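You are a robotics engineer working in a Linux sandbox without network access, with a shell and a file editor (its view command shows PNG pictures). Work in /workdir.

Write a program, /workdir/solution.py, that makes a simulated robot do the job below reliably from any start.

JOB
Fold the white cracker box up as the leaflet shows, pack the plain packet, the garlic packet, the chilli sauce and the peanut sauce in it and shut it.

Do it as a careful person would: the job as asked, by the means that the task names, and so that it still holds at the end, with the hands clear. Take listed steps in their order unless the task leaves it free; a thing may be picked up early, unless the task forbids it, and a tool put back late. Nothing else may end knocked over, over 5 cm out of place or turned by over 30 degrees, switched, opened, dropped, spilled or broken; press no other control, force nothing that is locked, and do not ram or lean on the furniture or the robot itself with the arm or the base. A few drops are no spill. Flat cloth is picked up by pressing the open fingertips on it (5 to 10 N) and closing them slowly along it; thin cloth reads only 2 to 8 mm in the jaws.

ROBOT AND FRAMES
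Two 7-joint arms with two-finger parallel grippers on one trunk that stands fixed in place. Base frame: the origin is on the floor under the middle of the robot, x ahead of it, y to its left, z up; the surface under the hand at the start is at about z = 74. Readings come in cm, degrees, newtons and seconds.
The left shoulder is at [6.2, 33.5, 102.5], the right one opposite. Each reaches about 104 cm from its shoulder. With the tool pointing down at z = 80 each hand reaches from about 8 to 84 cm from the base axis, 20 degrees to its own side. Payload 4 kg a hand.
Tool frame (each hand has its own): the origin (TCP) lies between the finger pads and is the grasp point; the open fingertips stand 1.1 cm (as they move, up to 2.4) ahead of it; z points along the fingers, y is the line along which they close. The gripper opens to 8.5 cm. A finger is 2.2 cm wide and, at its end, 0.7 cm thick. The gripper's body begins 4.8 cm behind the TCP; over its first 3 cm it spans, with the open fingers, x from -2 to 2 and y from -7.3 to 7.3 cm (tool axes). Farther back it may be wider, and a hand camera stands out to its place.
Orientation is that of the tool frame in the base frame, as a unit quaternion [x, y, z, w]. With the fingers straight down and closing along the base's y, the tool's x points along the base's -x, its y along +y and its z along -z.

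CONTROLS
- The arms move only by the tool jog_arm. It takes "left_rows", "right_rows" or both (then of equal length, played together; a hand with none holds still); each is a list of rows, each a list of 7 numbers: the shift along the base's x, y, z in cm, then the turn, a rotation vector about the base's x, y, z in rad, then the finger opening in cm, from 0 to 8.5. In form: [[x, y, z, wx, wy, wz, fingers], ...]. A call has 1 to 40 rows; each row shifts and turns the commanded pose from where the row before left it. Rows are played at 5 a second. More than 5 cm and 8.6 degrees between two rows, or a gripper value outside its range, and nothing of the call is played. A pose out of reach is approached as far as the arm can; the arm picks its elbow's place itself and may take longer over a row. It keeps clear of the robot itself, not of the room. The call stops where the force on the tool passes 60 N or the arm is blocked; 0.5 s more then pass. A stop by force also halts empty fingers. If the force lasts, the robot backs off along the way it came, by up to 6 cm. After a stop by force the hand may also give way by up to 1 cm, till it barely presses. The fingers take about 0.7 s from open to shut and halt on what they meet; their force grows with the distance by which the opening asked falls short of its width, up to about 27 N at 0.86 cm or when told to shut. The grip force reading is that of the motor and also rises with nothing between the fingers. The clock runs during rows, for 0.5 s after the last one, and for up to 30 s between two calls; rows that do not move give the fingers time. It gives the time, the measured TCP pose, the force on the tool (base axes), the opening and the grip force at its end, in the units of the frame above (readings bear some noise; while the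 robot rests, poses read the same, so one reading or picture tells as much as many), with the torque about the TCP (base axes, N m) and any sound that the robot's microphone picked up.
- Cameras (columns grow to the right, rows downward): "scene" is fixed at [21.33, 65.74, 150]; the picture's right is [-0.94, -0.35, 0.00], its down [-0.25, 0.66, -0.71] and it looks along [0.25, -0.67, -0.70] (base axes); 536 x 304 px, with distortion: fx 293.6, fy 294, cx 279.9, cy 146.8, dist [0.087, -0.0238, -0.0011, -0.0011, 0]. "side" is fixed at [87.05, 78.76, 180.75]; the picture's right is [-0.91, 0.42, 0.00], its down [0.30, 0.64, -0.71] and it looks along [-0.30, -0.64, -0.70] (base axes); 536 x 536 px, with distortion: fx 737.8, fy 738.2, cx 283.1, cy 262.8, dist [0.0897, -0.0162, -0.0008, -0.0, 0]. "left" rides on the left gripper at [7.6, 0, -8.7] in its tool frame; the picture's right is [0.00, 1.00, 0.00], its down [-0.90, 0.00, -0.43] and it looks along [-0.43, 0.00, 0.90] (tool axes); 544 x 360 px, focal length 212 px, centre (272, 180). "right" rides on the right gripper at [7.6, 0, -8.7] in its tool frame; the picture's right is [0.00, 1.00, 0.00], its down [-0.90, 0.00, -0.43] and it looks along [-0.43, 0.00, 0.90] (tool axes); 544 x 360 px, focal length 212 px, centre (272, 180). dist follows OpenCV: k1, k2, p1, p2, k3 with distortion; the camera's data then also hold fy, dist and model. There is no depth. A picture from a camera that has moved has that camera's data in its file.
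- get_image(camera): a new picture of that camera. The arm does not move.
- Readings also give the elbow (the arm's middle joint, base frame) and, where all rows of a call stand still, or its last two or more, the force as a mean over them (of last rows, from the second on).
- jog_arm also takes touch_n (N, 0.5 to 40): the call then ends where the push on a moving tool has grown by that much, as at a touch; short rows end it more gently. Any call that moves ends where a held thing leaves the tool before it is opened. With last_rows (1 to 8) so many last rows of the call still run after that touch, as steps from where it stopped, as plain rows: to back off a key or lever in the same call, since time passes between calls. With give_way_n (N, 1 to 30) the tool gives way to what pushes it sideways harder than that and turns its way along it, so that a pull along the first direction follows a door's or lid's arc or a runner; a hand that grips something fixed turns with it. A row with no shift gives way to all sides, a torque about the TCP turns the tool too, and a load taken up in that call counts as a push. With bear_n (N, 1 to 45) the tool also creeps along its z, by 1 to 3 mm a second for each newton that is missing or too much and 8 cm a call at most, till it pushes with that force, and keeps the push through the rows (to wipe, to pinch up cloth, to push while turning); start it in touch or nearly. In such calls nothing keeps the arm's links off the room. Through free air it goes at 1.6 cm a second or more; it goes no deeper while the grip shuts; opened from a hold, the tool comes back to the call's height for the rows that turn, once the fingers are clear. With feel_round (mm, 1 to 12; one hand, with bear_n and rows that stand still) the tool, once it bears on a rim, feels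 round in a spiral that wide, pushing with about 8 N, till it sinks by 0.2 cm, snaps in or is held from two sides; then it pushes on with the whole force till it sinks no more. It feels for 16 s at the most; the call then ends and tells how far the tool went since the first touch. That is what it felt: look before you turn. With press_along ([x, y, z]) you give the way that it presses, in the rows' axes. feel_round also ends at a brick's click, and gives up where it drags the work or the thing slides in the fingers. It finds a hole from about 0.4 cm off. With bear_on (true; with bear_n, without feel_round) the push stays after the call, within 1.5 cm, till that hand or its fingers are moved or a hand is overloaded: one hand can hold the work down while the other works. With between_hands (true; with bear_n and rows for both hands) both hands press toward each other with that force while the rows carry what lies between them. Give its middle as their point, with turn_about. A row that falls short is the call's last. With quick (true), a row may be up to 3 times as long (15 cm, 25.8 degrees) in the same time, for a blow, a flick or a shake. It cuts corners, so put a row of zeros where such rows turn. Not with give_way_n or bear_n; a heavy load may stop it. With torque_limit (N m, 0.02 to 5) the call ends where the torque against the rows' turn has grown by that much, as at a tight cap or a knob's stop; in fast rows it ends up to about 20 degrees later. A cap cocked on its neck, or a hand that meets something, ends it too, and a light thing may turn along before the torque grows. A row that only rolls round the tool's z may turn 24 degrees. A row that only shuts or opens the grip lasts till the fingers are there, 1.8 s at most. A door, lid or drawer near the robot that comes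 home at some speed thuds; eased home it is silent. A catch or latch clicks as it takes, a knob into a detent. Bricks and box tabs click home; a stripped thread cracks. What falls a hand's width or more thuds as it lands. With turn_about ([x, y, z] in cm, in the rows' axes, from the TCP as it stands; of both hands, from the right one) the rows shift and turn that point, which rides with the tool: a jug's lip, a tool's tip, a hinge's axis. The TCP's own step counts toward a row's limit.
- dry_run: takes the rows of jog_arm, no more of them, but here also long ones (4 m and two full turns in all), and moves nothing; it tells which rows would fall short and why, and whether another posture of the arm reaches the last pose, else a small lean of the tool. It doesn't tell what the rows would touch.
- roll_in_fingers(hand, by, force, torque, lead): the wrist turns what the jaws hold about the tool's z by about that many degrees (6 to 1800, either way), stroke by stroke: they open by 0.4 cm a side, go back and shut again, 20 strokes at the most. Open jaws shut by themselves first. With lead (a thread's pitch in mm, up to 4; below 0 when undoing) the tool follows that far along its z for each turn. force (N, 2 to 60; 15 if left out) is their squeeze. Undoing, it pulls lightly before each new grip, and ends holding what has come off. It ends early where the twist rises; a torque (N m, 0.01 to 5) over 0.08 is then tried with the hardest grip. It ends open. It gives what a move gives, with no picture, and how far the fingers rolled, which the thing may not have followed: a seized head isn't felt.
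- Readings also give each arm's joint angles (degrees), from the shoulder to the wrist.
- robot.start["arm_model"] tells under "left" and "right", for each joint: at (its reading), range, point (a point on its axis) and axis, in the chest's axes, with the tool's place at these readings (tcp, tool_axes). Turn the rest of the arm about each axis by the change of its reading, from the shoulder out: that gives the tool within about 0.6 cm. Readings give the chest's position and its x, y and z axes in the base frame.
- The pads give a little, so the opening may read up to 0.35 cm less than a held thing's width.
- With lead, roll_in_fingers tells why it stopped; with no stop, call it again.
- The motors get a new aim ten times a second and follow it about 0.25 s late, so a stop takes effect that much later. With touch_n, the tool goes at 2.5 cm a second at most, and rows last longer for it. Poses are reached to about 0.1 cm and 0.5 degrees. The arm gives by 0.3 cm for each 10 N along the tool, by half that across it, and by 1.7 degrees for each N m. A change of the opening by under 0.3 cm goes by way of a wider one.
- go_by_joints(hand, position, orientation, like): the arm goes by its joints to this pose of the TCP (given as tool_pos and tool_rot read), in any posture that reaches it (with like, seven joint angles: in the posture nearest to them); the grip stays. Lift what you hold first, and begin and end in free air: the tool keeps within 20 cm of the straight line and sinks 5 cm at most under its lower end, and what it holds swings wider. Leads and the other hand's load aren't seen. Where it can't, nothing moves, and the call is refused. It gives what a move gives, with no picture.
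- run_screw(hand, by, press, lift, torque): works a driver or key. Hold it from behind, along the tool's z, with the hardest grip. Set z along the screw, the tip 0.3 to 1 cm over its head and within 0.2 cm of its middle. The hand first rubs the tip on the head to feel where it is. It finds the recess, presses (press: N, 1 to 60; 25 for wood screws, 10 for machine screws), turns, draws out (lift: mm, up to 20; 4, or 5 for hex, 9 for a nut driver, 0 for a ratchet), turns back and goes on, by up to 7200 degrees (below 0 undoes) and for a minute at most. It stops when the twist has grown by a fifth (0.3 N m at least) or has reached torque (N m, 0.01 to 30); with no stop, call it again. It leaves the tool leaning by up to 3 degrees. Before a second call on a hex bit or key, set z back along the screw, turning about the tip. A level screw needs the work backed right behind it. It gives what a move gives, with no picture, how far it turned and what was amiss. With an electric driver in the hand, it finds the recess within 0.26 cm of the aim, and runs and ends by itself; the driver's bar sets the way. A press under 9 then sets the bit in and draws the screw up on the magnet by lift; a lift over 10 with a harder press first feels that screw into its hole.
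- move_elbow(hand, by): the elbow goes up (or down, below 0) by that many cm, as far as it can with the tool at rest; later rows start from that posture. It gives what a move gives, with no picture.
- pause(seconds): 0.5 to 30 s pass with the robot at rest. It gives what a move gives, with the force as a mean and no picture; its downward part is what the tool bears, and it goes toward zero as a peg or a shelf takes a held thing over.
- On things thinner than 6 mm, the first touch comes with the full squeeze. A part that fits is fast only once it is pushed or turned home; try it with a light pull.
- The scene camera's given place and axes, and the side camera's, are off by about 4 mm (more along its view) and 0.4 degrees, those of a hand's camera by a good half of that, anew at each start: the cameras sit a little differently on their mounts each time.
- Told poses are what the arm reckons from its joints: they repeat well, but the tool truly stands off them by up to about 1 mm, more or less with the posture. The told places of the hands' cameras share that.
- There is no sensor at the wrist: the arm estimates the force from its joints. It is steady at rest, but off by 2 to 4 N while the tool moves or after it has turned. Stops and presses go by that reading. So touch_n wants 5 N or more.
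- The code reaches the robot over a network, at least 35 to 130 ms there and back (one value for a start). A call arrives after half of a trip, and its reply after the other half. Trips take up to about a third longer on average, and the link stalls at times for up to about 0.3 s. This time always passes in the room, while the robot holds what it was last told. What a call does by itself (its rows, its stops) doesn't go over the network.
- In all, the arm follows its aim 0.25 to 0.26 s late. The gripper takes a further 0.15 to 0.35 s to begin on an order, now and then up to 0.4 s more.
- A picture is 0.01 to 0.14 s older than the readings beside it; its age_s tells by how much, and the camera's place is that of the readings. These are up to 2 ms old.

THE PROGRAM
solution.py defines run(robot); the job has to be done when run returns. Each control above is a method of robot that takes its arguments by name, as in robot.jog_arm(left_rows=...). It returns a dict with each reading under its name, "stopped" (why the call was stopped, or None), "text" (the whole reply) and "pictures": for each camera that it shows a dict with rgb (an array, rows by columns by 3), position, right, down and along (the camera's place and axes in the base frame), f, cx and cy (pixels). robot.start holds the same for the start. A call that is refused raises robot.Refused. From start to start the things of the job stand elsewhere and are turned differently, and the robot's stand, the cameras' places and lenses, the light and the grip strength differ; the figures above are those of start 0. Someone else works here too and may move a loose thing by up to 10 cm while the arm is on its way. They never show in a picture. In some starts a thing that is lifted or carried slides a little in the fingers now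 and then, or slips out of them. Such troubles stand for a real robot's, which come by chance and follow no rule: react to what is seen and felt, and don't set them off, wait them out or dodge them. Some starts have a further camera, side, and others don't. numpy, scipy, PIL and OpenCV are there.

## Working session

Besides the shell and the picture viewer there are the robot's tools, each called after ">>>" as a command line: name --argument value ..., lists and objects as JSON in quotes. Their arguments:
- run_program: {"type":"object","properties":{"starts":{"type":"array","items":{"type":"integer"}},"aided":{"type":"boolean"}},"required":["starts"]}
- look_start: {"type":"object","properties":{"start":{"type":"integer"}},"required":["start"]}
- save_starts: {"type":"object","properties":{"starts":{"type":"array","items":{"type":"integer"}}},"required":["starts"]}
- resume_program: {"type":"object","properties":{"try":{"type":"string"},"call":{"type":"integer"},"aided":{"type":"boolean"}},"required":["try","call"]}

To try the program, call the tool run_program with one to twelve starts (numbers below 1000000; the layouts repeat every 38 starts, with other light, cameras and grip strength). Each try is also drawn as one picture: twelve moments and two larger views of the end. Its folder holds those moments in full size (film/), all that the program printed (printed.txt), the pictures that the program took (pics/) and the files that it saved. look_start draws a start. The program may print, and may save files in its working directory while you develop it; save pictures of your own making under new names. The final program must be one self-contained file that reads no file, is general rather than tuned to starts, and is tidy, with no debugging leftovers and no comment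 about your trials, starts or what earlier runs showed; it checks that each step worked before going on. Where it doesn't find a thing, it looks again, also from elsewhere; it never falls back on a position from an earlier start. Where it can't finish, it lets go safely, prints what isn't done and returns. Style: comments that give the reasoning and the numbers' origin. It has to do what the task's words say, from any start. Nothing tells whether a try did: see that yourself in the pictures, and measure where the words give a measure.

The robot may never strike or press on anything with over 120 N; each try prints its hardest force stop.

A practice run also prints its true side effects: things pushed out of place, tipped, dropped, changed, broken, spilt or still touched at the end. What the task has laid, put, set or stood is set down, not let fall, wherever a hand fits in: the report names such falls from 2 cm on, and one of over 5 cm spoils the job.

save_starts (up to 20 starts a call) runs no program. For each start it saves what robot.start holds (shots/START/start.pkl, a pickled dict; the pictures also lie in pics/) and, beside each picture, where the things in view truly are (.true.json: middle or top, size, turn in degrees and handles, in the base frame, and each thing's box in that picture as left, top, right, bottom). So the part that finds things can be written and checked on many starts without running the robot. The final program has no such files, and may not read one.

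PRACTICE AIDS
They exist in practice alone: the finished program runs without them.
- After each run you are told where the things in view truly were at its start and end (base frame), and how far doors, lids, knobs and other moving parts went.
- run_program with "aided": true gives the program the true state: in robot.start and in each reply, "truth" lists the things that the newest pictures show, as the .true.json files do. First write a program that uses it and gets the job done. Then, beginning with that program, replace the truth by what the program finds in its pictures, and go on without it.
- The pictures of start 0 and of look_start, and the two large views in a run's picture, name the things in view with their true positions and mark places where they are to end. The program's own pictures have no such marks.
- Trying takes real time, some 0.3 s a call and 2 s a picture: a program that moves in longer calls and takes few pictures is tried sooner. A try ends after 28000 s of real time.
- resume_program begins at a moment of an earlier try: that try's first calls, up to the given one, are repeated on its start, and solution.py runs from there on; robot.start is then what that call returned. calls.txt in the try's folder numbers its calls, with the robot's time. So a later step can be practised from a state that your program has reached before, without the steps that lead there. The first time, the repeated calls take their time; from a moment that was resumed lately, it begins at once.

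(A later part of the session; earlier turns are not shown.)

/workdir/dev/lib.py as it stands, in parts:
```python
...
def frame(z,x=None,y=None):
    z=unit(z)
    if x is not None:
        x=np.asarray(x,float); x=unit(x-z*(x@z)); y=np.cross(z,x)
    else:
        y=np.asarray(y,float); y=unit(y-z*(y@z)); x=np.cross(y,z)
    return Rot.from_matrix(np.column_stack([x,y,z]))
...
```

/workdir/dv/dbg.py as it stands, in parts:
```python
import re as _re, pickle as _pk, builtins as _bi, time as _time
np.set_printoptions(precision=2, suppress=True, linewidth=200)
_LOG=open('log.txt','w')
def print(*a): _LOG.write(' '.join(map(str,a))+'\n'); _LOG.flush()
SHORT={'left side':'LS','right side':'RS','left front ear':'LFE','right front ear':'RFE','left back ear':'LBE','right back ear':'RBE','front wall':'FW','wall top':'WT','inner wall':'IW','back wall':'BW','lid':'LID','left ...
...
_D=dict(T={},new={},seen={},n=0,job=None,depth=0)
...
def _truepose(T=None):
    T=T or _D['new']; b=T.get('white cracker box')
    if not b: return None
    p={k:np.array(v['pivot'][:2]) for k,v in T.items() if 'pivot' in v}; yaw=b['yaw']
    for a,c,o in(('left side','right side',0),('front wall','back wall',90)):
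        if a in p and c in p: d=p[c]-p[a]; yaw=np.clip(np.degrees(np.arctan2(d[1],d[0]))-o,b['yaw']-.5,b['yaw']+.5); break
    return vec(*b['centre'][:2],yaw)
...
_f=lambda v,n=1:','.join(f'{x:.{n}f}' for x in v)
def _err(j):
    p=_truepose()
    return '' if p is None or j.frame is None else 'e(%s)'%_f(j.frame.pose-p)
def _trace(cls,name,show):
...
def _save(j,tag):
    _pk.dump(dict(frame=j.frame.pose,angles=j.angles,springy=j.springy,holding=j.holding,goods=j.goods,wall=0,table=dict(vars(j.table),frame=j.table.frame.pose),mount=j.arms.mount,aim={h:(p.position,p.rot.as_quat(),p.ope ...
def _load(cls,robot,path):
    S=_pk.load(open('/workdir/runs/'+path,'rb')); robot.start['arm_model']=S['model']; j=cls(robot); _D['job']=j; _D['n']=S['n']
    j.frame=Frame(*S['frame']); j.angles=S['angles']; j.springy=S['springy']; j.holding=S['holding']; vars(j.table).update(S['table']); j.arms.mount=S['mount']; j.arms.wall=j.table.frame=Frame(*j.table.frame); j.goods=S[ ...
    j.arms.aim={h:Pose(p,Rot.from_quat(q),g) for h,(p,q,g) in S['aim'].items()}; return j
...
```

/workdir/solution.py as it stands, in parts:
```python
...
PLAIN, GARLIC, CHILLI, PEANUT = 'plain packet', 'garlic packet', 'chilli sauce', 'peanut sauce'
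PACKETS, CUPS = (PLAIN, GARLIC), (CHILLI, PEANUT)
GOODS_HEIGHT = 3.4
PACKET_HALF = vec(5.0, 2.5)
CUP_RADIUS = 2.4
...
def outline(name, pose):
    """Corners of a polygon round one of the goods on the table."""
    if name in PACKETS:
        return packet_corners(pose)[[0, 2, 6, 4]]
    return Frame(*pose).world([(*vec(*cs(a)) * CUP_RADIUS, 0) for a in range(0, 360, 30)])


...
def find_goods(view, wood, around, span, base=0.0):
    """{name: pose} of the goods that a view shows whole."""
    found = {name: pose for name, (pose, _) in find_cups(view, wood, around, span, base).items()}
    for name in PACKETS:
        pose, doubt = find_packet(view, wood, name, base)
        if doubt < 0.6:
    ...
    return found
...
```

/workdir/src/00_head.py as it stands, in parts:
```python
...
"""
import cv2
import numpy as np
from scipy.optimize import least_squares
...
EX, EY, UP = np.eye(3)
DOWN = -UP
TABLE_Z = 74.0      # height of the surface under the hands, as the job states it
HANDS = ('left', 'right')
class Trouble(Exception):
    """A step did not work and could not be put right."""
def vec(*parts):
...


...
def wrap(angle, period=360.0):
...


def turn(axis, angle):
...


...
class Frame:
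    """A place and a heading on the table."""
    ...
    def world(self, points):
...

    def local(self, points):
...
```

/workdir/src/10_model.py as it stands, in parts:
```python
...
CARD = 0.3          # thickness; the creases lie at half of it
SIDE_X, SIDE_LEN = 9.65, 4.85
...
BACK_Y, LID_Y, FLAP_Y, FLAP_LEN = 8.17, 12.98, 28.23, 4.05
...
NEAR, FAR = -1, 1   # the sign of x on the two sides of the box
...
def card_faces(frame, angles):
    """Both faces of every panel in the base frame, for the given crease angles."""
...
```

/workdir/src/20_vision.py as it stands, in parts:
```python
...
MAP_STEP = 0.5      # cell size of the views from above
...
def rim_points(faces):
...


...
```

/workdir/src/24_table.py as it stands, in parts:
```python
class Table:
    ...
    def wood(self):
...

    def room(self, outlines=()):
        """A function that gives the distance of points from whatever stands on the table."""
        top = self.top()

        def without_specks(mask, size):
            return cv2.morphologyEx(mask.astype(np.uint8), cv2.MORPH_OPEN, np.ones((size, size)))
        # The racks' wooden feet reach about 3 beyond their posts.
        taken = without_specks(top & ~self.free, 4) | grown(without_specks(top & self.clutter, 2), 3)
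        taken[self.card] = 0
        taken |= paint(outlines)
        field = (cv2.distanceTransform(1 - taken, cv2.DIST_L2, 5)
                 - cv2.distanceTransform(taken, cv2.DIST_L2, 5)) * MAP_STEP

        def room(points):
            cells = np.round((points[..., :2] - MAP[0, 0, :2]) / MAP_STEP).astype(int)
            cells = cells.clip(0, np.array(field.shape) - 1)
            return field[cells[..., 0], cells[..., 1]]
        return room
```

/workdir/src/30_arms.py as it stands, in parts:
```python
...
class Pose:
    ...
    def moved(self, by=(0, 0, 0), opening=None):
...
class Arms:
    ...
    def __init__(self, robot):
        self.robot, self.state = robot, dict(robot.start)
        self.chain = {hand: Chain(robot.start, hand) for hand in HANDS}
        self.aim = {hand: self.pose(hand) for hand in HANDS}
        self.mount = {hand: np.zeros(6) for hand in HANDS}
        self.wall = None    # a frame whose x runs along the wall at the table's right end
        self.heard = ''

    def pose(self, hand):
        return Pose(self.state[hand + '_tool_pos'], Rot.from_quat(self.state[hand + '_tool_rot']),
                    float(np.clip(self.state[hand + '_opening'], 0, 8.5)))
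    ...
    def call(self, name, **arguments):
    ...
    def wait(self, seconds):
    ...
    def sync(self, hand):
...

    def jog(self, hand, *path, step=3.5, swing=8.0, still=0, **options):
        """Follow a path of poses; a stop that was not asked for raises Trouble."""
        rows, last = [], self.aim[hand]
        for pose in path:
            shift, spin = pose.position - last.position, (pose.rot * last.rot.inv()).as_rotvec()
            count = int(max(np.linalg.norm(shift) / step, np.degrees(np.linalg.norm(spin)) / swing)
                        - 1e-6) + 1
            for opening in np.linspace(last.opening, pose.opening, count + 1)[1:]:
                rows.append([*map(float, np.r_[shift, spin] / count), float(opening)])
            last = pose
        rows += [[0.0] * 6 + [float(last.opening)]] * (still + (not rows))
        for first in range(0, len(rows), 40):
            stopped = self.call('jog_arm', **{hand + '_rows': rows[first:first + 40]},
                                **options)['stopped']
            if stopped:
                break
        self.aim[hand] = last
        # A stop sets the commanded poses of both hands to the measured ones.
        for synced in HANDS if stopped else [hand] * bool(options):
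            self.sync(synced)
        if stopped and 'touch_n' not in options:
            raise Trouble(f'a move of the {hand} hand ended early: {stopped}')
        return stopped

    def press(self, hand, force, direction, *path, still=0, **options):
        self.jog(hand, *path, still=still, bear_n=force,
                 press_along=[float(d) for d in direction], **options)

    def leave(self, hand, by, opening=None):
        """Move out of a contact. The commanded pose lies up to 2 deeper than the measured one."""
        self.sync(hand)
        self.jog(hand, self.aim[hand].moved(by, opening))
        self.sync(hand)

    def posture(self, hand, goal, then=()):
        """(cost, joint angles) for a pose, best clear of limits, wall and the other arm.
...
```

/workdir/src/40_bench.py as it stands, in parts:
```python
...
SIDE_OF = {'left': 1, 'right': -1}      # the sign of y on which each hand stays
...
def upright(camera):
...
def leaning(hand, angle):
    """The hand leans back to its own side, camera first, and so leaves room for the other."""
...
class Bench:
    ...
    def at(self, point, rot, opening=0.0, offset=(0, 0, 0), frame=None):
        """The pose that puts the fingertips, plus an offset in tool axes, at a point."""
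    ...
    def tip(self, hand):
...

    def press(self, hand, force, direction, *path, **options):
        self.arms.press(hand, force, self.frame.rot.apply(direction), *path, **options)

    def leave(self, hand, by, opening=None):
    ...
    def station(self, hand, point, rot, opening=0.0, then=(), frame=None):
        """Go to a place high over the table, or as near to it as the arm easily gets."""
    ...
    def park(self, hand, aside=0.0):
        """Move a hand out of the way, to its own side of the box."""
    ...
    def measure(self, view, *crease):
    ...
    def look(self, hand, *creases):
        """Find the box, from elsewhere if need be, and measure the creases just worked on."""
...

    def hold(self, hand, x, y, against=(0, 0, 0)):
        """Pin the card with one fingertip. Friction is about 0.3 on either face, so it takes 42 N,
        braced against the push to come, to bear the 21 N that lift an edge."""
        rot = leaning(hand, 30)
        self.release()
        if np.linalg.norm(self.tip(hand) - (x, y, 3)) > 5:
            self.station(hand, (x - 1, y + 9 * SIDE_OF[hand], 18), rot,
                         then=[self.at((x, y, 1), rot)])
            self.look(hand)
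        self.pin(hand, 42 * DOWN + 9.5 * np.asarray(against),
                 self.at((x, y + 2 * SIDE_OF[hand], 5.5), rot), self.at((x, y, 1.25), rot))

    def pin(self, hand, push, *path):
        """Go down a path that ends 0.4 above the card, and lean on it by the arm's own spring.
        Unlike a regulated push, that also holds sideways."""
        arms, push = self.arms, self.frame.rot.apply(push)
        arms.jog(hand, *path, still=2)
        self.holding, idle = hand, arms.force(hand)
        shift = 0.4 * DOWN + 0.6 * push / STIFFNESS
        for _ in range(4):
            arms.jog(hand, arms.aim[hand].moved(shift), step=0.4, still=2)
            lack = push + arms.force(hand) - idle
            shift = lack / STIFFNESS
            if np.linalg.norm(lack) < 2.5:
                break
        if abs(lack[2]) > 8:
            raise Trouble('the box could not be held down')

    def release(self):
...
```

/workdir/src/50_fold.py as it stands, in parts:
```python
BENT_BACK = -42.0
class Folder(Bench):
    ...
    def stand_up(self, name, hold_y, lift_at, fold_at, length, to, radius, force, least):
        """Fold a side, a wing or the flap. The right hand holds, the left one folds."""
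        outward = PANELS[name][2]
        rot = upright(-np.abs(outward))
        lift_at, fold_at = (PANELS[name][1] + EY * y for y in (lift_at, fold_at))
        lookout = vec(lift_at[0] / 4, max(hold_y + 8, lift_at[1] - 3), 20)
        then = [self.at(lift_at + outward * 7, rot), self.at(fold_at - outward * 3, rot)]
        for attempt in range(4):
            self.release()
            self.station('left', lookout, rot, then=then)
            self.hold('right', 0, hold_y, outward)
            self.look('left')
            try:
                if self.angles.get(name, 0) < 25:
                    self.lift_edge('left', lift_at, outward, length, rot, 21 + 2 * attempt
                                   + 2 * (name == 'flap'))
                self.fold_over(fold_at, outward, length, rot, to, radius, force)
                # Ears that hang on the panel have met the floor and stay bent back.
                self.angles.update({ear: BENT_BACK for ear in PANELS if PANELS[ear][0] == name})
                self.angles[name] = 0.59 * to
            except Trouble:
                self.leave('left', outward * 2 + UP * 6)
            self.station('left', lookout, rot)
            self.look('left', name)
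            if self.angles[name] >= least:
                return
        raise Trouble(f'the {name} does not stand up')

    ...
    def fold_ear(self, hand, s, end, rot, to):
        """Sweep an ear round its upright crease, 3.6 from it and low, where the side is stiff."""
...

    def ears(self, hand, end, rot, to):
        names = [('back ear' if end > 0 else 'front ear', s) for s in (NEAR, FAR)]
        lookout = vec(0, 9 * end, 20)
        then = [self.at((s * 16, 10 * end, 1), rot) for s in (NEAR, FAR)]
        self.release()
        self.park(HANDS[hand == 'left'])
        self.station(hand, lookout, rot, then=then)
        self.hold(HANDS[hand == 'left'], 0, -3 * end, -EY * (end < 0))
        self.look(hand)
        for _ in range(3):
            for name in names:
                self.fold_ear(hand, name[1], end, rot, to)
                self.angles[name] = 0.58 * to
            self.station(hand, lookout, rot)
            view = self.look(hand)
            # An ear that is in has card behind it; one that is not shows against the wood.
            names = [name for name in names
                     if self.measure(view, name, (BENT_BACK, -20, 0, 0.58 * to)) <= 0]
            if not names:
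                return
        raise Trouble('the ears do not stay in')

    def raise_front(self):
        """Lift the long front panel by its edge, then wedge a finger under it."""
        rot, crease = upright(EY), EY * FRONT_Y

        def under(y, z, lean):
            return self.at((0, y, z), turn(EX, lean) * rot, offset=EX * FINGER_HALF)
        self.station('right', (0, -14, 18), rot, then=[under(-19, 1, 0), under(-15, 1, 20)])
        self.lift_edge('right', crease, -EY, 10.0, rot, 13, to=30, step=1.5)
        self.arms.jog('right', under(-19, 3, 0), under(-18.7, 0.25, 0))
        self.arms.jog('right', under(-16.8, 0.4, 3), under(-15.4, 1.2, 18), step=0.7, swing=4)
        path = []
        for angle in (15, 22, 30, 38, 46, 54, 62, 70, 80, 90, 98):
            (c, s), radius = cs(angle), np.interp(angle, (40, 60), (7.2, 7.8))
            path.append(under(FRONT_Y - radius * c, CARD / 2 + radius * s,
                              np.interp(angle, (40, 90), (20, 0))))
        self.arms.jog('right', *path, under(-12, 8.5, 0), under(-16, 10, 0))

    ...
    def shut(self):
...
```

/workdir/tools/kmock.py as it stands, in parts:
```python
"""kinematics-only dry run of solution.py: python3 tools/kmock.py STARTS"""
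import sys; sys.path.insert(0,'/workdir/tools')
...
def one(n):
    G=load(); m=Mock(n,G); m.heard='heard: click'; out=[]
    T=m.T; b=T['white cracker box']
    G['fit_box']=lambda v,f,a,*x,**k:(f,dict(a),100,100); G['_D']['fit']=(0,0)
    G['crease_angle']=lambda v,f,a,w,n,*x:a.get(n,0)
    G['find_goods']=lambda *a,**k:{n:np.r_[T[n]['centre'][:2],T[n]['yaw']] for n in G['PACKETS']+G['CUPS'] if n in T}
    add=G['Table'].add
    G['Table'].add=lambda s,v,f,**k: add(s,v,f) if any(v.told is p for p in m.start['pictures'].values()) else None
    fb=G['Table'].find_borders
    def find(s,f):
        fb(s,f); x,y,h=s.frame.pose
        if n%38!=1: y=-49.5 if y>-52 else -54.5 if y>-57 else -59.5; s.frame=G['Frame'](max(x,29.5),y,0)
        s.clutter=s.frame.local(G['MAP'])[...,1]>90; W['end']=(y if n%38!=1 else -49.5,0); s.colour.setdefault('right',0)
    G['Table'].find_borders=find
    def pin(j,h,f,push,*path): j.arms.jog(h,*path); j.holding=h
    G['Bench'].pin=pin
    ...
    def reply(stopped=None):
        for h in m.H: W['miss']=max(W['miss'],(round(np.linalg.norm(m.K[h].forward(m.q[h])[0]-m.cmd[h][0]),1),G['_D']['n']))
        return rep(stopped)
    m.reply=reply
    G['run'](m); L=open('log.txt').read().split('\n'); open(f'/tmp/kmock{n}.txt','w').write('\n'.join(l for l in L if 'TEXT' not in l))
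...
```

>>> resume_program --try "047_start33" --call 77 --aided true

```text
start 33: the program ran to its end; ended at 201 s after 31 calls; force stops 0; side effects: order box is still touched; picture: runs/048_start33/film.png
truly, at the start (base frame, cm): white cracker box middle [63.6, -1.2, 74.1], turned -4.0 degrees; plain packet middle [58.3, -31.1, 75.7], turned 25.0 degrees; white cracker box inside top [63.6, -1.0, 74.3], turned -4.0 degrees; garlic packet middle [70.8, -42.7, 75.7], turned 38.0 degrees; chilli sauce middle [73.8, -32.2, 75.7], turned -125.0 degrees; peanut sauce middle [76.2, -22.9, 75.7], turned 109.0 degrees; white cracker box left back ear middle [52.3, 10.1, 74.1], turned to 0.0 degrees (shut 90.0, open 0.0); white cracker box left side middle [51.6, -0.4, 74.1], turned to 0.0 degrees (shut 90.0, open 0.0); white cracker box left lid wing middle [54.0, 20.5, 74.1], turned to 0.0 degrees (shut 90.0, open 0.0); white cracker box back wall middle [64.3, 9.4, 74.1], turned to -0.0 degrees (shut 90.0, open 0.0); white cracker box left front ear middle [50.9, -11.1, 74.1], turned to -0.0 degrees (shut 90.0, open 0.0); white cracker box inner wall middle [62.5, -17.2, 74.1], turned to 0.0 degrees (shut 90.0, open 0.0); white cracker box lid middle [65.0, 19.4, 74.1], turned to 0.0 degrees (shut 90.0, open 0.0); slotted post middle [48.5, 39.2, 82.0], turned -90.0 degrees; white cracker box wall top middle [62.7, -14.5, 74.1], turned to -0.0 degrees (shut 90.0, open 0.0); white cracker box front wall middle [62.9, -11.7, 74.1], turned to -0.0 degrees (shut 90.0, open 0.0)
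truly, at the end (base frame, cm): white cracker box middle [51.0, -2.4, 74.1], turned 3.0 degrees; plain packet middle [58.3, -31.1, 75.7], turned 25.0 degrees; white cracker box inside top [51.0, -2.2, 74.3], turned 3.0 degrees; garlic packet middle [70.8, -42.7, 75.7], turned 38.0 degrees; chilli sauce middle [73.8, -32.2, 75.7], turned -125.0 degrees; peanut sauce middle [76.2, -22.9, 75.7], turned 109.0 degrees; white cracker box front wall middle [51.5, -12.9, 74.2], turned to 0.2 degrees (shut 90.0, open 0.0); white cracker box wall top middle [51.6, -15.7, 74.2], turned to -0.0 degrees (shut 90.0, open 0.0); white cracker box right back ear middle [57.8, 6.2, 76.8], turned to 81.2 degrees (shut 90.0, open 0.0); white cracker box left side middle [41.1, -2.8, 76.6], turned to 85.5 degrees (shut 90.0, open 0.0); white cracker box right side middle [60.8, -1.9, 76.6], turned to 85.1 degrees (shut 90.0, open 0.0); white cracker box inner wall middle [51.7, -18.3, 74.2], turned to -0.0 degrees (shut 90.0, open 0.0); white cracker box back wall middle [50.4, 8.2, 74.1], turned to 0.1 degrees (shut 90.0, open 0.0); white cracker box left front ear middle [39.6, -12.9, 76.4], turned to -43.0 degrees (shut 90.0, open 0.0); white cracker box right front ear middle [63.3, -11.7, 76.4], turned to -42.7 degrees (shut 90.0, open 0.0); white cracker box left back ear middle [43.4, 4.8, 76.7], turned to 96.5 degrees (shut 90.0, open 0.0)
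truly, parts that move: white cracker box left back ear turns from 90 (shut) to 0 (open) degrees: 0 at the start, -78.9 to 165.8 on the way, 96.5 at the end; white cracker box left side turns from 90 (shut) to 0 (open) degrees: 0 at the start, 0 to 161.4 on the way, 85.5 at the end; white cracker box left lid wing turns from 90 (shut) to 0 (open) degrees: 0 at the start, 0 to 0.1 on the way, 0.1 at the end; white cracker box back wall turns from 90 (shut) to 0 (open) degrees: -0 at the start, -0.1 to 0.3 on the way, 0.1 at the end; white cracker box left front ear turns from 90 (shut) to 0 (open) degrees: -0 at the start, -78.9 to 0.1 on the way, -43 at the end; white cracker box inner wall turns from 90 (shut) to 0 (open) degrees: 0 at the start, 0 to 0 on the way, -0 at the end; white cracker box lid turns from 90 (shut) to 0 (open) degrees: 0 at the start, -0.1 to 0.1 on the way, -0 at the end; white cracker box wall top turns from 90 (shut) to 0 (open) degrees: -0 at the start, -0 to -0 on the way, -0 at the end
```

```bash
cd /workdir && cat runs/048_start33/log.txt
```

```text
84 look r e(-0.1,-0.2,-0.3) 111/166  LS=90 RS=93 LFE=-43 RFE=-43 LBE=-43 RBE=-43
89 pin r(-0.1,-3.0,0.8) F(-4,1,42) 
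90 look l e(-0.2,-0.1,-0.4) 174/272  
   l(-16.3,10.0,1.2) F(1,2,-1) oF -3,0,42 e(-0.2,-0.1,-0.4) 
   l(-12.0,10.9,1.1) F(-2,1,0) oF -4,-0,42 e(-0.2,-0.1,-0.4) LBE=-19
   l(-10.0,11.7,1.1) F(-1,0,-1) oF -4,-0,42 e(-0.2,-0.1,-0.4) LBE=12
   l(-8.0,11.2,1.1) F(-5,3,-1) oF -4,-0,41 e(-0.2,-0.1,-0.4) LS=93 LBE=46
   l(-6.2,9.1,1.2) F(-1,2,0) oF -1,-3,42 e(-0.6,0.1,1.1) LBE=95
   l(-5.9,7.1,1.2) F(-0,2,0) oF -1,-3,41 e(-0.6,0.1,1.1) LS=89 LBE=133
   l(-6.9,5.1,1.1) F(0,1,-0) oF -1,-2,41 e(-0.6,0.1,1.1) LBE=166
   l(-4.9,5.2,8.6) F(1,0,-0) oF -0,-2,41 e(-0.6,0.1,1.4) LS=86 LBE=96
99 fold_ear e(-0.6,0.1,1.4) 
   l(16.2,9.9,1.1) F(-0,1,-1) oF -0,-2,40 e(-0.6,0.1,1.4) 
   l(11.7,10.9,1.1) F(0,0,-1) oF -0,-2,40 e(-0.6,0.1,1.4) RBE=1
   l(9.6,11.7,1.1) F(1,1,0) oF -0,-2,40 e(-0.6,0.1,1.4) RBE=30
   l(7.5,11.2,1.1) F(1,2,-1) oF -1,-2,40 e(-0.6,0.1,1.4) RBE=58
   l(5.9,9.0,1.1) F(0,2,-2) oF -0,-2,40 e(-0.6,0.1,1.4) RBE=90
   l(5.6,7.1,1.1) F(-1,2,-0) oF -0,-1,40 e(-0.6,0.1,1.4) RBE=115
   l(6.6,5.2,1.2) F(-0,-0,-1) oF -0,-1,40 e(-0.6,0.1,1.4) RS=86 RBE=140
   l(4.6,5.2,8.7) F(0,1,-1) oF -0,-2,40 e(-0.6,0.1,1.4) RBE=81
108 fold_ear e(-0.6,0.1,1.4) 
108 ears TROUBLE end
GAVE UP end
```

```bash
cd /workdir && export OMP_NUM_THREADS=1 OPENBLAS_NUM_THREADS=1 && python3 - <<'EOF'
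p='src/00_head.py'; s=open(p).read()
s=s.replace("import cv2\n","import re\n\nimport cv2\n")
open(p,'w').write(s)
p='src/30_arms.py'; s=open(p).read()
a=s.index("    def jog(self"); b=s.index("    def press(self")
s=s[:a]+'''    def jog(self, hand, *path, step=3.5, swing=8.0, still=0, **options):
        """Follow a path of poses; a stop that was not asked for raises Trouble."""
        other = HANDS[hand == 'left']
        rows, ends, last, kept = [], [], self.aim[hand], self.aim[other]
        for pose in path:
            shift, spin = pose.position - last.position, (pose.rot * last.rot.inv()).as_rotvec()
            count = int(max(np.linalg.norm(shift) / step, np.degrees(np.linalg.norm(spin)) / swing)
                        - 1e-6) + 1
            for opening in np.linspace(last.opening, pose.opening, count + 1)[1:]:
                rows.append([*map(float, np.r_[shift, spin] / count), float(opening)])
            ends.append(len(rows))
            last = pose
        rows += [[0.0] * 6 + [float(last.opening)]] * (still + (not rows))
        for first in range(0, len(rows), 40):
            stopped = self.call('jog_arm', **{hand + '_rows': rows[first:first + 40]},
                                **options)['stopped']
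            if stopped:
                break
        self.aim[hand] = last
        # A stop sets the commanded poses of both hands to the measured ones.
        for synced in HANDS if stopped else [hand] * bool(options):
            self.sync(synced)
        lost = re.search(r'row (\\d+).*left the tool', stopped or '')
        if lost and not self.carrying:
            # Card that slides out of a pinch is no loss: lean on the box again and go on.
            self.jog(other, kept, step=0.4)
            rest = [pose for pose, end in zip(path, ends) if end >= first + int(lost[1])]
            return self.jog(hand, *rest, step=step, swing=swing, still=still, **options)
        if lost or (stopped and 'touch_n' not in options):
            raise Trouble(f'a move of the {hand} hand ended early: {stopped}')
        return stopped

'''+s[b:]
s=s.replace("        self.heard = ''\n\n    def pose","        self.heard = ''\n        self.carrying = False\n\n    def pose")
open(p,'w').write(s)
p='src/40_bench.py'; s=open(p).read()
a=s.index("    def hold(self, hand"); b=s.index("    def pin(self")
s=s[:a]+'''    def hold(self, hand, x, y, against=(0, 0, 0)):
        """Pin the card with one fingertip and look with the other hand. Friction is about 0.3 on
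        either face, so it takes 42 N, braced against the push, to bear the 21 N that lift an edge."""
        rot = leaning(hand, 30)
        for _ in range(3):
            self.release()
            if np.linalg.norm(self.tip(hand) - (x, y, 3)) > 5:
                self.station(hand, (x - 1, y + 9 * SIDE_OF[hand], 18), rot,
                             then=[self.at((x, y, 1), rot)])
                self.look(hand)
            self.pin(hand, 42 * DOWN + 9.5 * np.asarray(against),
                     self.at((x, y + 2 * SIDE_OF[hand], 5.5), rot), self.at((x, y, 1.25), rot))
            self.look(HANDS[hand == 'left'])
            if np.linalg.norm(self.tip(hand) - (x, y, 0.85)) < 2:
                return
        raise Trouble('the box does not stay under the holding finger')

'''+s[b:]
open(p,'w').write(s)
p='src/50_fold.py'; s=open(p).read()
s=s.replace("            self.hold('right', 0, hold_y, outward)\n            self.look('left')\n","            self.hold('right', 0, hold_y, outward)\n")
a=s.index("    def ears(self"); b=s.index("    def raise_front(self")
s=s[:a]+'''    def ears(self, hand, end, rot, to):
        lookout = vec(0, 9 * end, 20)
        then = [self.at((s * 16, 10 * end, 1), rot) for s in (NEAR, FAR)]
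        self.release()
        self.station(hand, lookout, rot, then=then)
        self.hold(HANDS[hand == 'left'], 0, -3 * end)
        for s in (NEAR, FAR):
            name = 'back ear' if end > 0 else 'front ear', s
            for _ in range(3):
                before = self.frame.pose
                self.fold_ear(hand, s, end, rot, to)
                self.angles[name] = 0.58 * to
                self.station(hand, lookout, rot)
                view = self.look(hand)
                # An ear that is in has card behind it; one that is not shows against the wood.
                # Where the box has given way, the finger has not brought the ear far enough.
                if (self.measure(view, name, (BENT_BACK, -20, 0, 0.58 * to)) > 0
                        and (np.abs(self.frame.pose - before) < (0.8, 0.8, 2.5)).all()):
                    break
            else:
                raise Trouble('the ears do not stay in')

'''+s[b:]
open(p,'w').write(s)
EOF
cat > src/60_pack.py <<'EOF'


# ---------------------------------------------------------------------------------------
# Packing.
# ---------------------------------------------------------------------------------------

# Two rows, with a finger's room between them, and clear of where wings and flap come down.
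SLOTS = {PLAIN: (-2.8, 3.8), GARLIC: (-2.8, -2.6), CHILLI: (5.2, 3.5), PEANUT: (5.2, -2.7)}
GRIP_HEIGHT = 1.4   # of the fingertips above a thing's foot
GRIP_OPENING = 7.0
WORLD = Frame(0, 0, 0)


def hand_balls(opening):
    """Balls (x, y, z, radius) that cover the hand, in tool axes from between the fingertips."""
    balls = [(7.6, 0, -11.5, 3), (0, 0, -16, 4.8), (0, 0, -24, 4.8), (0, 0, -32, 6)]
    for s in (-1, 1):
        balls.append((0, s * 2.6, -10.5, 3.8))
        balls += [(x, s * (opening / 2 + out), z, radius) for x in (-0.5, 0.5)
                  for out, z, radius in ((0.3, -0.5, 0.6), (0.3, -1.7, 0.6), (0.7, -3, 1), (1.2, -5.5, 1.6))]
    return np.array(balls)


def grip_rot(heading, pitch=0.0, roll=0.0):
    return turn(UP, heading) * turn(EX, roll) * turn(EY, pitch) * upright(EX)


class Packer(Folder):
    def inside(self, name):
        x, y, _ = self.frame.local((*self.goods[name][:2], 0))
        return abs(x) < SIDE_X and abs(y) < BACK_Y

    def foot(self, name):
        return vec(*self.goods[name][:2], CARD * self.inside(name))

    def in_slot(self, name):
        """Whether a thing lies in the box, close enough to its slot to hinder nothing."""
        corners = self.frame.local(outline(name, self.goods[name]))
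        off = self.frame.local((*self.goods[name][:2], 0))[:2] - SLOTS[name]
        return (np.abs(off).max() < 0.9 and np.abs(corners[:, 0]).max() < 8.35
                and -6.3 < corners[:, 1].min() and corners[:, 1].max() < 7.2)

    def plan_grip(self, name):
        """(orientation for the grasp, orientation for setting down in the box's frame).

        A lean about the closing line is kept till the thing is set down. A sideways lean is not:
        the pads tilt the thing to themselves.
        """
        arms, foot = self.arms, self.foot(name)
        point = WORLD.world(foot + UP * GRIP_HEIGHT)
        near = [rim_points(card_faces(self.frame, self.angles))[1]]
        for other in set(self.goods) - {name}:
            corners = outline(other, self.goods[other]) + UP * (GOODS_HEIGHT - 0.5)
            near += [np.linspace(a, b, 10) for a, b in zip(corners, np.roll(corners, 1, 0))]
        near, balls, room = np.concatenate(near), hand_balls(GRIP_OPENING), self.table.room(least=11)
        near = near[np.argsort(np.linalg.norm(near - point, axis=1))[:300]]
        headings = self.goods[name][2] + vec(0, 180) if name in PACKETS else range(0, 360, 15)
        options = []
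        for heading in headings:
            for pitch in (0, -10, 10, -20, 20):
                for roll in (0, -8, 8, -16, 16):
                    rot = grip_rot(heading, pitch, roll)
                    centres = point + rot.apply(balls[:, :3])
                    gaps = np.array([
                        np.linalg.norm(centres[:, None] - near, axis=2).min(1) - 0.4,
                        self.table.frame.local(centres)[:, 1] - 1.5,
                        # The leaflet leans back, and so leaves more room higher up.
                        room(centres) + 0.5 * (centres[:, 2] - TABLE_Z)]) - balls[:, 3]
                    stretch = arms.chain['right'].stretch(Pose(point, rot))
                    options.append((8 * (np.minimum(gaps, 0) ** 2).sum() + (pitch / 16) ** 2
                                    + (roll / 9) ** 2 + max(0, stretch - 69) ** 2, heading, pitch, roll))
        best, least = None, np.inf
        for cost, heading, pitch, roll in sorted(options)[:40]:
            if cost >= least:
                break
            rot = grip_rot(heading, pitch, roll)
            for way in (0, 180):
                twist = abs(wrap(self.frame.yaw + way - heading))
                if twist < 140:
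                    down = grip_rot(way, pitch)
                    total = cost + twist / 90 + arms.posture(
                        'right', self.at(foot + UP * GRIP_HEIGHT, rot, frame=WORLD),
                        [self.at((*SLOTS[name], 2), down)])[0]
                    if total < least:
                        best, least = (rot, down), total
        if best is None:
            raise Trouble(f'the {name} is out of reach')
        return best

    def notice(self, view, name):
        """Update where the goods round one of them are; tell whether that one was seen."""
        base = self.foot(name)[2]
        found = find_goods(view, self.table.colour['right'], self.goods[name], 14, base)
        for other, pose in found.items():
            if other == name or not self.inside(other):
                self.goods[other] = pose
        return name in found

    def pick(self, name):
        """Grasp a thing, with a last look from just above; gives the orientation to set it down."""
        arms = self.arms
        rot, down = self.plan_grip(name)
        planned, grasp = self.goods[name], self.at(self.foot(name) + UP * GRIP_HEIGHT, rot, frame=WORLD)
        self.station('right', self.foot(name) + UP * 17, rot, 8.5, frame=WORLD,
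                     then=[grasp, self.at((*SLOTS[name], 2), down)])
        for height in (8, GRIP_HEIGHT):
            if not self.notice(arms.view('right'), name):
                raise Trouble(f'the {name} is not where it was')
            twist = wrap(self.goods[name][2] - planned[2], 180)
            if np.linalg.norm((self.goods[name] - planned)[:2]) > 2.5 or abs(twist) > 12:
                raise Trouble(f'the {name} has been moved')
            aligned = turn(UP, twist) * rot
            point = self.foot(name) + UP * GRIP_HEIGHT
            above = point - aligned.apply(UP) * (height - GRIP_HEIGHT)
            if height > GRIP_HEIGHT:
                arms.jog('right', self.at(above, aligned, 8.5, frame=WORLD))
        arms.jog('right', self.at(point - aligned.apply(UP) * 4.5, aligned, GRIP_OPENING, frame=WORLD), still=2)
        width = 2 * (PACKET_HALF[1] if name in PACKETS else CUP_RADIUS)
        grasp = self.at(point, aligned, width, frame=WORLD)
        if arms.jog('right', grasp.moved(opening=GRIP_OPENING), step=0.5, touch_n=10):
            raise Trouble(f'a finger met something beside the {name}')
        arms.jog('right', grasp.moved(opening=width - 0.9), still=5)
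        if abs(arms.pose('right').opening - width) > 0.65:
            raise Trouble(f'the {name} is not between the fingers')
        arms.carrying = True
        return down

    def carry(self, name, down):
        """Bring the thing over its slot, no higher than it takes to pass the goods and the walls."""
        arms, start = self.arms, self.arms.aim['right']
        end = self.at((*SLOTS[name], CARD + GRIP_HEIGHT), down, arms.pose('right').opening)
        spin, path = (end.rot * start.rot.inv()).as_rotvec(), []
        for share in np.linspace(0, 1, 14):
            position = start.position + share * (end.position - start.position)
            beside = np.linalg.norm(np.maximum(np.abs(self.frame.local(position)[:2]) - (10, 8.5), 0))
            rot = Rot.from_rotvec(spin * np.clip((share - 0.25) / 0.6, 0, 1)) * start.rot
            path.append(Pose(position + UP * np.interp(beside, (7, 10), (6.4, 4.6)), rot, start.opening))
        arms.jog('right', *path, step=2.5, swing=6)
        return end.moved(opening=start.opening)

    def set_down(self, name, end):
        arms = self.arms
        width = arms.pose('right').opening
        if width < end.opening + 0.15:
            raise Trouble(f'the {name} has slipped out')
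        arms.jog('right', end, step=0.5, touch_n=6)
        arms.carrying = False
        arms.jog('right', arms.aim['right'].moved(opening=width + 0.9), still=4)
        self.leave('right', -self.frame.rot.inv().apply(end.rot.apply(UP)) * 7)
        self.goods[name] = vec(*self.frame.world((*SLOTS[name], 0))[:2], self.frame.yaw)

    def inspect(self):
        camera = np.sign(self.frame.rot.inv().apply(self.arms.aim['right'].rot.apply(EX))[0]) * EX
        self.station('right', (0, -1, 21), upright(camera), 8.5)
        return self.look('right')

    def pack(self):
        self.park('left', 26)
        for name in PACKETS + CUPS:
            self.set_down(name, self.carry(name, self.pick(name)))
            self.notice(self.inspect(), name)
EOF
python3 - <<'EOF'
p='/workdir/src/24_table.py'; s=open(p).read()
s=s.replace('''    def room(self, outlines=()):
        """A function that gives the distance of points from whatever stands on the table."""''','''    def room(self, outlines=(), least=2.0):
        """A function that gives the distance of points from whatever stands on the table
        and is at least so wide."""''')
s=s.replace("without_specks(top & ~self.free, 4) |","without_specks(top & ~self.free, int(least / MAP_STEP))\n        taken |=")
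open(p,'w').write(s)
EOF
cat >> dv/dbg.py <<'EOF'
def _gerr(j,n):
    t=_D['new'].get(n)
    if not t or n not in j.goods: return f'{n[:2]}?'
    g=j.goods[n]; tp=_truepose(_D['T']); L=Frame(*tp).local(np.array(t['centre']))
    return f"{n[:2]} err({_f(g[:2]-t['centre'][:2])}"+(f",{wrap(g[2]-t['yaw'],180):.0f}" if n in PACKETS else '')+f") true in box({_f(L)}"+(f",{wrap(t['yaw']-tp[2],180):.0f}" if n in PACKETS else '')+")"
_trace(Packer,'notice',lambda j,r,v,n: f"{r} {_gerr(j,n)}")
_trace(Packer,'plan_grip',lambda j,r,n: f"{n} z({_f(r[0].apply(UP),2)}) cam({_f(r[0].apply(EX),1)}) down({_f(r[1].apply(EX),1)})")
_trace(Packer,'pick',lambda j,r,n: f"g={j.arms.pose('right').opening:.2f} {j.arms.state['right_grip_force']:.0f}N")
_trace(Packer,'carry',lambda j,r,n,d: f"g={j.arms.pose('right').opening:.2f} {_gerr(j,n)[-28:]}")
_trace(Packer,'set_down',lambda j,r,n,d: f"{_err(j)}")
EOF
cat > dv/e1.py <<'EOF'
def run(robot):
    j=_load(Packer,robot,'047_start0/s_lid.pkl')
    j.pack(); _save(j,'pack'); j.shut()
    j.arms.wait(20); print('wait',_D['new'].get('lid',{}).get('now'))
EOF
cat > dv/all.py <<'EOF'
def run(robot):
    j=Packer(robot)
    for tag,step in (('survey',j.survey),('sides',j.sides),('bears',lambda:j.ears('left',1,upright(-EX),155)),('fears',lambda:j.ears('right',-1,upright(EX),145)),('front',j.front),('wings',j.wings_and_flap),('lid',j.raise_lid),('pack',j.pack),('shut',j.shut)):
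        step(); _save(j,tag)
    j.arms.wait(20); print('wait',_D['new'].get('lid',{}).get('now'))
EOF
cat tools/mock.py | head -70; ./build all.py
```

```text
"""kinematic mock: python3 tools/mock.py STARTS..  (runs solution.py in /tmp)"""
import sys,os,pickle,copy,numpy as np,cv2
sys.path.insert(0,'/workdir/tools')
from truth import truth,start
from scipy.spatial.transform import Rotation as Rot
class Mock:
    class Refused(Exception): pass
    def __init__(s,n,G):
        s.G=G; s.n=n; s.start=start(n); s.T=truth(n); s.t=0; s.H=('left','right')
        s.K={h:G['Chain'](s.start,h) for h in s.H}; s.q={h:np.radians(s.start[h+'_joint angles']) for h in s.H}
        s.cmd={h:s.K[h].forward(s.q[h])[:2] for h in s.H}; s.g={h:8.5 for h in s.H}; s.F={h:np.zeros(3) for h in s.H}; s.calls=0; s.watch=lambda h:None; s.render=None; s.heard=''
    def reply(s,stopped=None):
        r=dict(stopped=stopped,text=s.heard,time=round(s.t,1),pictures={}); s.calls+=1
        for h in s.H:
            p,R,P,_=s.K[h].forward(s.q[h])
            r.update({h+'_tool_pos':p,h+'_tool_rot':Rot.from_matrix(R).as_quat(),h+'_opening':s.g[h],h+'_wrist_force':s.F[h],h+'_grip_force':0,h+'_joint angles':np.degrees(s.q[h]).round(2).tolist(),h+'_elbow':P[3].round(1)})
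        return r
    def track(s,h):
        K=s.K[h]; p,Rm=s.cmd[h]; q=s.q[h].copy()
        for i in range(12):
            x,R,P,A=K.forward(q); e=np.r_[(p-x)/30,Rot.from_matrix(Rm@R.T).as_rotvec()]
            if np.abs(e).max()<3e-4: break
            J=np.vstack([np.cross(A,x-P).T/30,A.T]); dq=J.T@np.linalg.solve(J@J.T+1e-4*np.eye(6),e)
            q=np.clip(q+dq*min(1,0.15/np.abs(dq).max()),K.limit[:,0],K.limit[:,1])
        s.q[h]=q; s.watch(h)
    def jog_arm(s,left_rows=None,right_rows=None,**o):
        for h,rows in(('left',left_rows),('right',right_rows)):
            if rows is None: continue
            assert 1<=len(rows)<=40; s.t+=0.2*len(rows)+0.6
            for r in rows:
                assert np.linalg.norm(r[:3])<=5 and np.degrees(np.linalg.norm(r[3:6]))<=8.6 and 0<=r[6]<=8.5,r
                p,R=s.cmd[h]; s.cmd[h]=(p+r[:3],Rot.from_rotvec(r[3:6]).as_matrix()@R); s.g[h]=r[6]; s.track(h)
            s.F[h]=np.zeros(3)
            if 'bear_n' in o:
                d=np.array(o['press_along']); s.F[h]=-d*o['bear_n']; p,R=s.cmd[h]; s.cmd[h]=(p+d*0.6,R); s.track(h)
        return s.reply()
    def go_by_joints(s,hand,position,orientation,like):
        q0=s.q[hand]; q1=np.radians(like); s.t+=1+np.degrees(np.abs(q1-q0).max())/35
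        for t in np.linspace(0,1,15): s.q[hand]=q0+(q1-q0)*t; s.watch(hand)
        s.cmd[hand]=(np.array(position),Rot.from_quat(orientation).as_matrix()); s.track(hand); return s.reply()
    def pause(s,seconds): assert .5<=seconds<=30; s.t+=seconds; return s.reply()
    def get_image(s,camera):
        c=dict(s.start['pictures'][camera])
        if camera in s.H:
            p,R,_,_=s.K[camera].forward(s.q[camera]); c.update(position=p+R@(7.6,0,-8.7),right=R@(0,1,0),down=R@(-.9033,0,-.429),along=R@(-.429,0,.9033))
        if s.render: c['rgb']=s.render(c)
        return dict(stopped=None,text='',pictures={camera:c})
def load():
    os.makedirs('/tmp/mock%d'%os.getpid(),exist_ok=True); os.chdir('/tmp/mock%d'%os.getpid()); G={}; exec(compile(open('/workdir/solution.py').read(),'/workdir/solution.py','exec'),G); return G
if __name__=='__main__':
    for n in map(int,sys.argv[1:]):
        G=load(); m=Mock(n,G); G['run'](m); print(n,m.t,m.calls); print(open('log.txt').read())
```

```bash
cd /workdir && export OMP_NUM_THREADS=1 OPENBLAS_NUM_THREADS=1 && python3 - <<'EOF'
p='tools/kmock.py'; s=open(p).read()
s=s.replace("G['find_goods']=lambda *a,**k:{n:np.r_[T[n]['centre'][:2],T[n]['yaw']] for n in G['PACKETS']+G['CUPS'] if n in T}","G['find_goods']=lambda *a,**k:{**{n:np.r_[T[n]['centre'][:2],T[n]['yaw']] for n in G['PACKETS']+G['CUPS'] if n in T},**(G['_D']['job'].goods if G['_D']['job'] else {})}\n    pk=G['Packer'].pack\n    def pack(j): m.grip=1; pk(j); m.grip=0\n    G['Packer'].pack=pack; m.grip=0")
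s=s.replace("        return rep(stopped)\n","        r=rep(stopped)\n        if m.grip: r['right_opening']=max(r['right_opening'],4.8)\n        return r\n")
s=s.replace("    def pin(j,h,f,push,*path): j.arms.jog(h,*path); j.holding=h","    def pin(j,h,push,*path): j.arms.jog(h,*path); j.holding=h")
open(p,'w').write(s)
EOF
timeout 560 python3 tools/kmock.py 0 33 2 3 2>&1 | cut -c1-250 | tail -30; grep plan_grip /tmp/kmock{0,33,2,3}.txt | cut -c6-120
```

```text
0 t553 c265 apart2.7@33 wall4.5@126 lim8@221l[1,45,-48,137,-59,-17,108] miss0@316 end-49.5@0 | 42,2,9 -> 40,1,4 ; 40,1,4 -> 42,-15,8 
33 t549 c266 apart2.7@33 wall3.4@260 lim0@11r[74,21,75,97,-21,78,-175] miss0@317 end-49.5@0 | 64,-1,-3 -> 50,-2,0 ; 50,-2,0 -> 52,-4,4 
2 t569 c266 apart2.7@34 wall8@238 lim12@86l[17,54,0,58,0,69,163] miss0@317 end-49.5@0 | 59,6,-6 -> 50,4,0 ; 50,4,0 -> 51,-7,0 
3 t551 c266 apart2.7@34 wall3@259 lim0@12r[74,20,74,97,-20,78,-175] miss0@317 end-49.5@0 | 61,2,-3 -> 52,3,-12 ; 52,3,-12 -> 55,-6,12 
kmock0.txt:236 plan_grip plain packet z(-0.08,-0.11,-0.99) cam(-0.8,0.6,-0.0) down(-1.0,0.0,0.0) 
kmock0.txt:251 plan_grip garlic packet z(0.00,0.00,-1.00) cam(1.0,-0.0,0.0) down(1.0,0.0,0.0) 
kmock0.txt:266 plan_grip chilli sauce z(0.00,0.00,-1.00) cam(0.5,0.9,0.0) down(1.0,0.0,0.0) 
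kmock0.txt:282 plan_grip peanut sauce z(0.00,0.00,-1.00) cam(1.0,0.3,0.0) down(1.0,0.0,0.0) 
kmock33.txt:239 plan_grip plain packet z(0.00,0.00,-1.00) cam(0.9,0.4,0.0) down(1.0,0.0,0.0) 
kmock33.txt:254 plan_grip garlic packet z(-0.05,-0.21,-0.98) cam(0.8,0.6,-0.2) down(1.0,0.0,-0.2) 
kmock33.txt:269 plan_grip chilli sauce z(0.00,0.00,-1.00) cam(1.0,0.0,0.0) down(1.0,0.0,0.0) 
kmock33.txt:283 plan_grip peanut sauce z(0.17,0.00,-0.98) cam(1.0,0.0,0.2) down(1.0,0.0,0.2) 
kmock2.txt:238 plan_grip plain packet z(-0.02,-0.34,-0.94) cam(0.1,0.9,-0.3) down(0.9,0.0,-0.3) 
kmock2.txt:253 plan_grip garlic packet z(-0.02,-0.17,-0.98) cam(0.1,1.0,-0.2) down(1.0,0.0,-0.2) 
kmock2.txt:269 plan_grip chilli sauce z(0.17,-0.04,-0.98) cam(1.0,-0.3,0.2) down(1.0,0.0,0.2) 
kmock2.txt:283 plan_grip peanut sauce z(0.00,0.00,-1.00) cam(1.0,0.0,0.0) down(1.0,0.0,0.0) 
kmock3.txt:238 plan_grip plain packet z(0.00,0.00,-1.00) cam(0.5,0.9,0.0) down(1.0,0.0,0.0) 
kmock3.txt:254 plan_grip garlic packet z(-0.12,-0.30,-0.95) cam(1.0,0.1,-0.2) down(1.0,0.0,-0.2) 
kmock3.txt:268 plan_grip chilli sauce z(0.00,0.00,-1.00) cam(1.0,0.3,0.0) down(1.0,0.0,0.0) 
kmock3.txt:282 plan_grip peanut sauce z(-0.09,-0.15,-0.98) cam(0.5,0.9,-0.2) down(1.0,0.0,-0.2) 
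```

```bash
cd /workdir && ./build e1.py
```

```text
(no output)
```

>>> resume_program --try "047_start0" --call 260 --aided true

```text
start 0: the program ran to its end; ended at 738 s after 85 calls; force stops 0; side effects: none; picture: runs/049_start0/film.png
truly, at the start (base frame, cm): white cracker box middle [42.6, 1.0, 74.1], turned 7.0 degrees; plain packet middle [37.1, -39.3, 75.7], turned -35.0 degrees; white cracker box inside top [42.6, 1.2, 74.3], turned 7.0 degrees; garlic packet middle [51.4, -29.9, 75.7], turned 180.0 degrees; chilli sauce middle [38.8, -28.4, 75.7], turned 44.0 degrees; peanut sauce middle [59.7, -17.4, 75.7], turned 169.0 degrees; white cracker box left side middle [30.6, -0.6, 74.1], turned to -0.0 degrees (shut 90.0, open 0.0); white cracker box back wall middle [41.2, 11.5, 74.1], turned to -0.0 degrees (shut 90.0, open 0.0); white cracker box left back ear middle [29.3, 9.9, 74.1], turned to 0.0 degrees (shut 90.0, open 0.0); white cracker box front wall middle [44.0, -9.5, 74.1], turned to -0.0 degrees (shut 90.0, open 0.0); white cracker box left front ear middle [32.0, -11.2, 74.1], turned to -0.0 degrees (shut 90.0, open 0.0); white cracker box wall top middle [44.3, -12.2, 74.1], turned to -0.0 degrees (shut 90.0, open 0.0); white cracker box right side middle [54.6, 2.5, 74.1], turned to 0.0 degrees (shut 90.0, open 0.0); white cracker box lid middle [39.9, 21.4, 74.1], turned to -0.0 degrees (shut 90.0, open 0.0); white cracker box right back ear middle [53.2, 13.0, 74.1], turned to 0.0 degrees (shut 90.0, open 0.0); white cracker box left lid wing middle [28.9, 20.3, 74.1], turned to 0.0 degrees (shut 90.0, open 0.0)
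truly, at the end (base frame, cm): white cracker box middle [50.4, -5.4, 74.1], turned -6.0 degrees; plain packet middle [48.1, -0.9, 76.0], turned -6.0 degrees; white cracker box inside top [50.4, -5.2, 74.3], turned -6.0 degrees; garlic packet middle [47.4, -7.9, 76.0], turned 174.0 degrees; chilli sauce middle [55.4, -1.9, 76.0], turned 41.0 degrees; peanut sauce middle [55.1, -8.5, 76.0], turned 179.0 degrees; white cracker box wall top middle [49.5, -13.2, 78.9], turned to 92.6 degrees (shut 90.0, open 0.0); white cracker box lid middle [50.4, -4.6, 79.0], turned to 91.9 degrees (shut 90.0, open 0.0); white cracker box lid flap middle [49.6, -12.3, 77.2], turned to 87.6 degrees (shut 90.0, open 0.0); white cracker box inner wall middle [49.6, -12.8, 76.6], turned to 86.5 degrees (shut 90.0, open 0.0); white cracker box front wall middle [49.5, -13.5, 76.6], turned to 89.4 degrees (shut 90.0, open 0.0); white cracker box left front ear middle [42.9, -12.4, 76.5], turned to 89.6 degrees (shut 90.0, open 0.0); white cracker box right front ear middle [56.2, -13.9, 76.5], turned to 89.6 degrees (shut 90.0, open 0.0); white cracker box left lid wing middle [41.3, -4.0, 77.2], turned to 90.3 degrees (shut 90.0, open 0.0); white cracker box right lid wing middle [59.2, -5.9, 77.2], turned to 100.8 degrees (shut 90.0, open 0.0); white cracker box left side middle [40.8, -4.3, 76.6], turned to 90.1 degrees (shut 90.0, open 0.0)
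truly, parts that move: white cracker box left side turns from 90 (shut) to 0 (open) degrees: -0 at the start, -0 to 161.3 on the way, 90.1 at the end; white cracker box back wall turns from 90 (shut) to 0 (open) degrees: -0 at the start, -0.2 to 90.5 on the way, 87.4 at the end; white cracker box left back ear turns from 90 (shut) to 0 (open) degrees: 0 at the start, -78.9 to 158.9 on the way, 89.7 at the end; white cracker box front wall turns from 90 (shut) to 0 (open) degrees: -0 at the start, -0 to 91.6 on the way, 89.4 at the end; white cracker box left front ear turns from 90 (shut) to 0 (open) degrees: -0 at the start, -78.9 to 140.6 on the way, 89.6 at the end; white cracker box wall top turns from 90 (shut) to 0 (open) degrees: -0 at the start, -0 to 98.1 on the way, 92.6 at the end; white cracker box right side turns from 90 (shut) to 0 (open) degrees: 0 at the start, 0 to 161.3 on the way, 90.1 at the end; white cracker box lid turns from 90 (shut) to 0 (open) degrees: -0 at the start, -1.1 to 91.9 on the way, 91.9 at the end
```

```bash
cd /workdir; cat runs/049_start0/log.txt | cut -c1-200
```

```text
261 plan_grip plain packet z(-0.08,-0.11,-0.99) cam(-0.8,0.6,0.0) down(-1.0,0.0,0.0) LFE=90 RFE=90 FW=89 WT=93 IW=86 LW=90 RW=101 FL=85
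264 notice True pl err(-0.1,-0.2,0) true in box(-9.8,-35.1,1.7,-29) LBE=92 BW=23
266 notice True pl err(0.0,-0.2,-0) true in box(-9.8,-35.1,1.7,-29) 
269 pick g=5.11 24N 
270 carry g=5.11 true in box(-2.7,3.5,8.3,-0) LS=90 RS=90 RBE=87
  TEXT 271 stopped in row 13 (right hand): the force on the tool changed by as much as was asked; the commanded pose now  -3,1,-2 1,-1,2
273 set_down e(0.0,-0.3,0.3) 
276 look r e(0.2,-0.2,0.0) 94/158  
276 notice True pl err(0.1,-0.0,-1) true in box(-2.8,3.5,2.0,-0) 
276 plan_grip garlic packet z(0.00,0.00,-1.00) cam(1.0,-0.0,0.0) down(1.0,0.0,0.0) 
279 notice True ga err(0.0,-0.1,-1) true in box(3.6,-24.4,1.7,6) 
281 notice True ga err(0.0,-0.1,-1) true in box(3.6,-24.4,1.7,6) 
284 pick g=4.92 21N 
285 carry g=4.92 true in box(-2.7,-2.9,8.3,1) 
288 set_down e(0.2,-0.2,0.0) 
291 look r e(-0.3,-0.1,1.4) 90/159  
291 notice True ga err(-0.1,0.0,-1) true in box(-2.7,-2.9,2.0,1) 
291 plan_grip chilli sauce z(0.00,0.00,-1.00) cam(1.0,0.0,0.0) down(1.0,0.0,0.0) 
293 notice True ch err(0.1,-0.1) true in box(-9.0,-24.2,1.7) 
295 notice True ch err(0.1,-0.1) true in box(-9.0,-24.2,1.7) 
298 pick g=4.68 18N 
299 carry g=4.68 .2) true in box(4.8,3.5,8.4) 
302 set_down e(-0.3,-0.1,1.1) 
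305 look r e(-0.3,-0.1,1.3) 83/160  
305 notice True ch err(0.1,-0.1) true in box(4.8,3.5,2.0) 
305 plan_grip peanut sauce z(0.00,0.00,-1.00) cam(-1.0,0.3,0.0) down(-1.0,0.0,0.0) 
308 notice True pe err(0.1,-0.1) true in box(10.6,-11.1,1.7) 
310 notice True pe err(-0.0,-0.0) true in box(10.6,-11.1,1.7) 
313 pick g=4.73 21N 
314 carry g=4.73 9) true in box(5.0,-2.7,8.4) 
317 set_down e(-0.3,-0.1,1.3) 
320 look r e(0.4,-0.2,0.4) 102/160  
320 notice False pe err(-0.0,-0.1) true in box(5.0,-2.6,2.0) 
== pack call 320
325 look r e(-0.3,-0.0,-0.3) 3/128  
330 pin r(-0.0,-8.3,5.0) F(-2,1,25) 
344 look r e(-0.4,0.1,-0.2) 73/109 LID~92 LID=92 FL=88
344 shut DONE t=716 
wait 91.9
```

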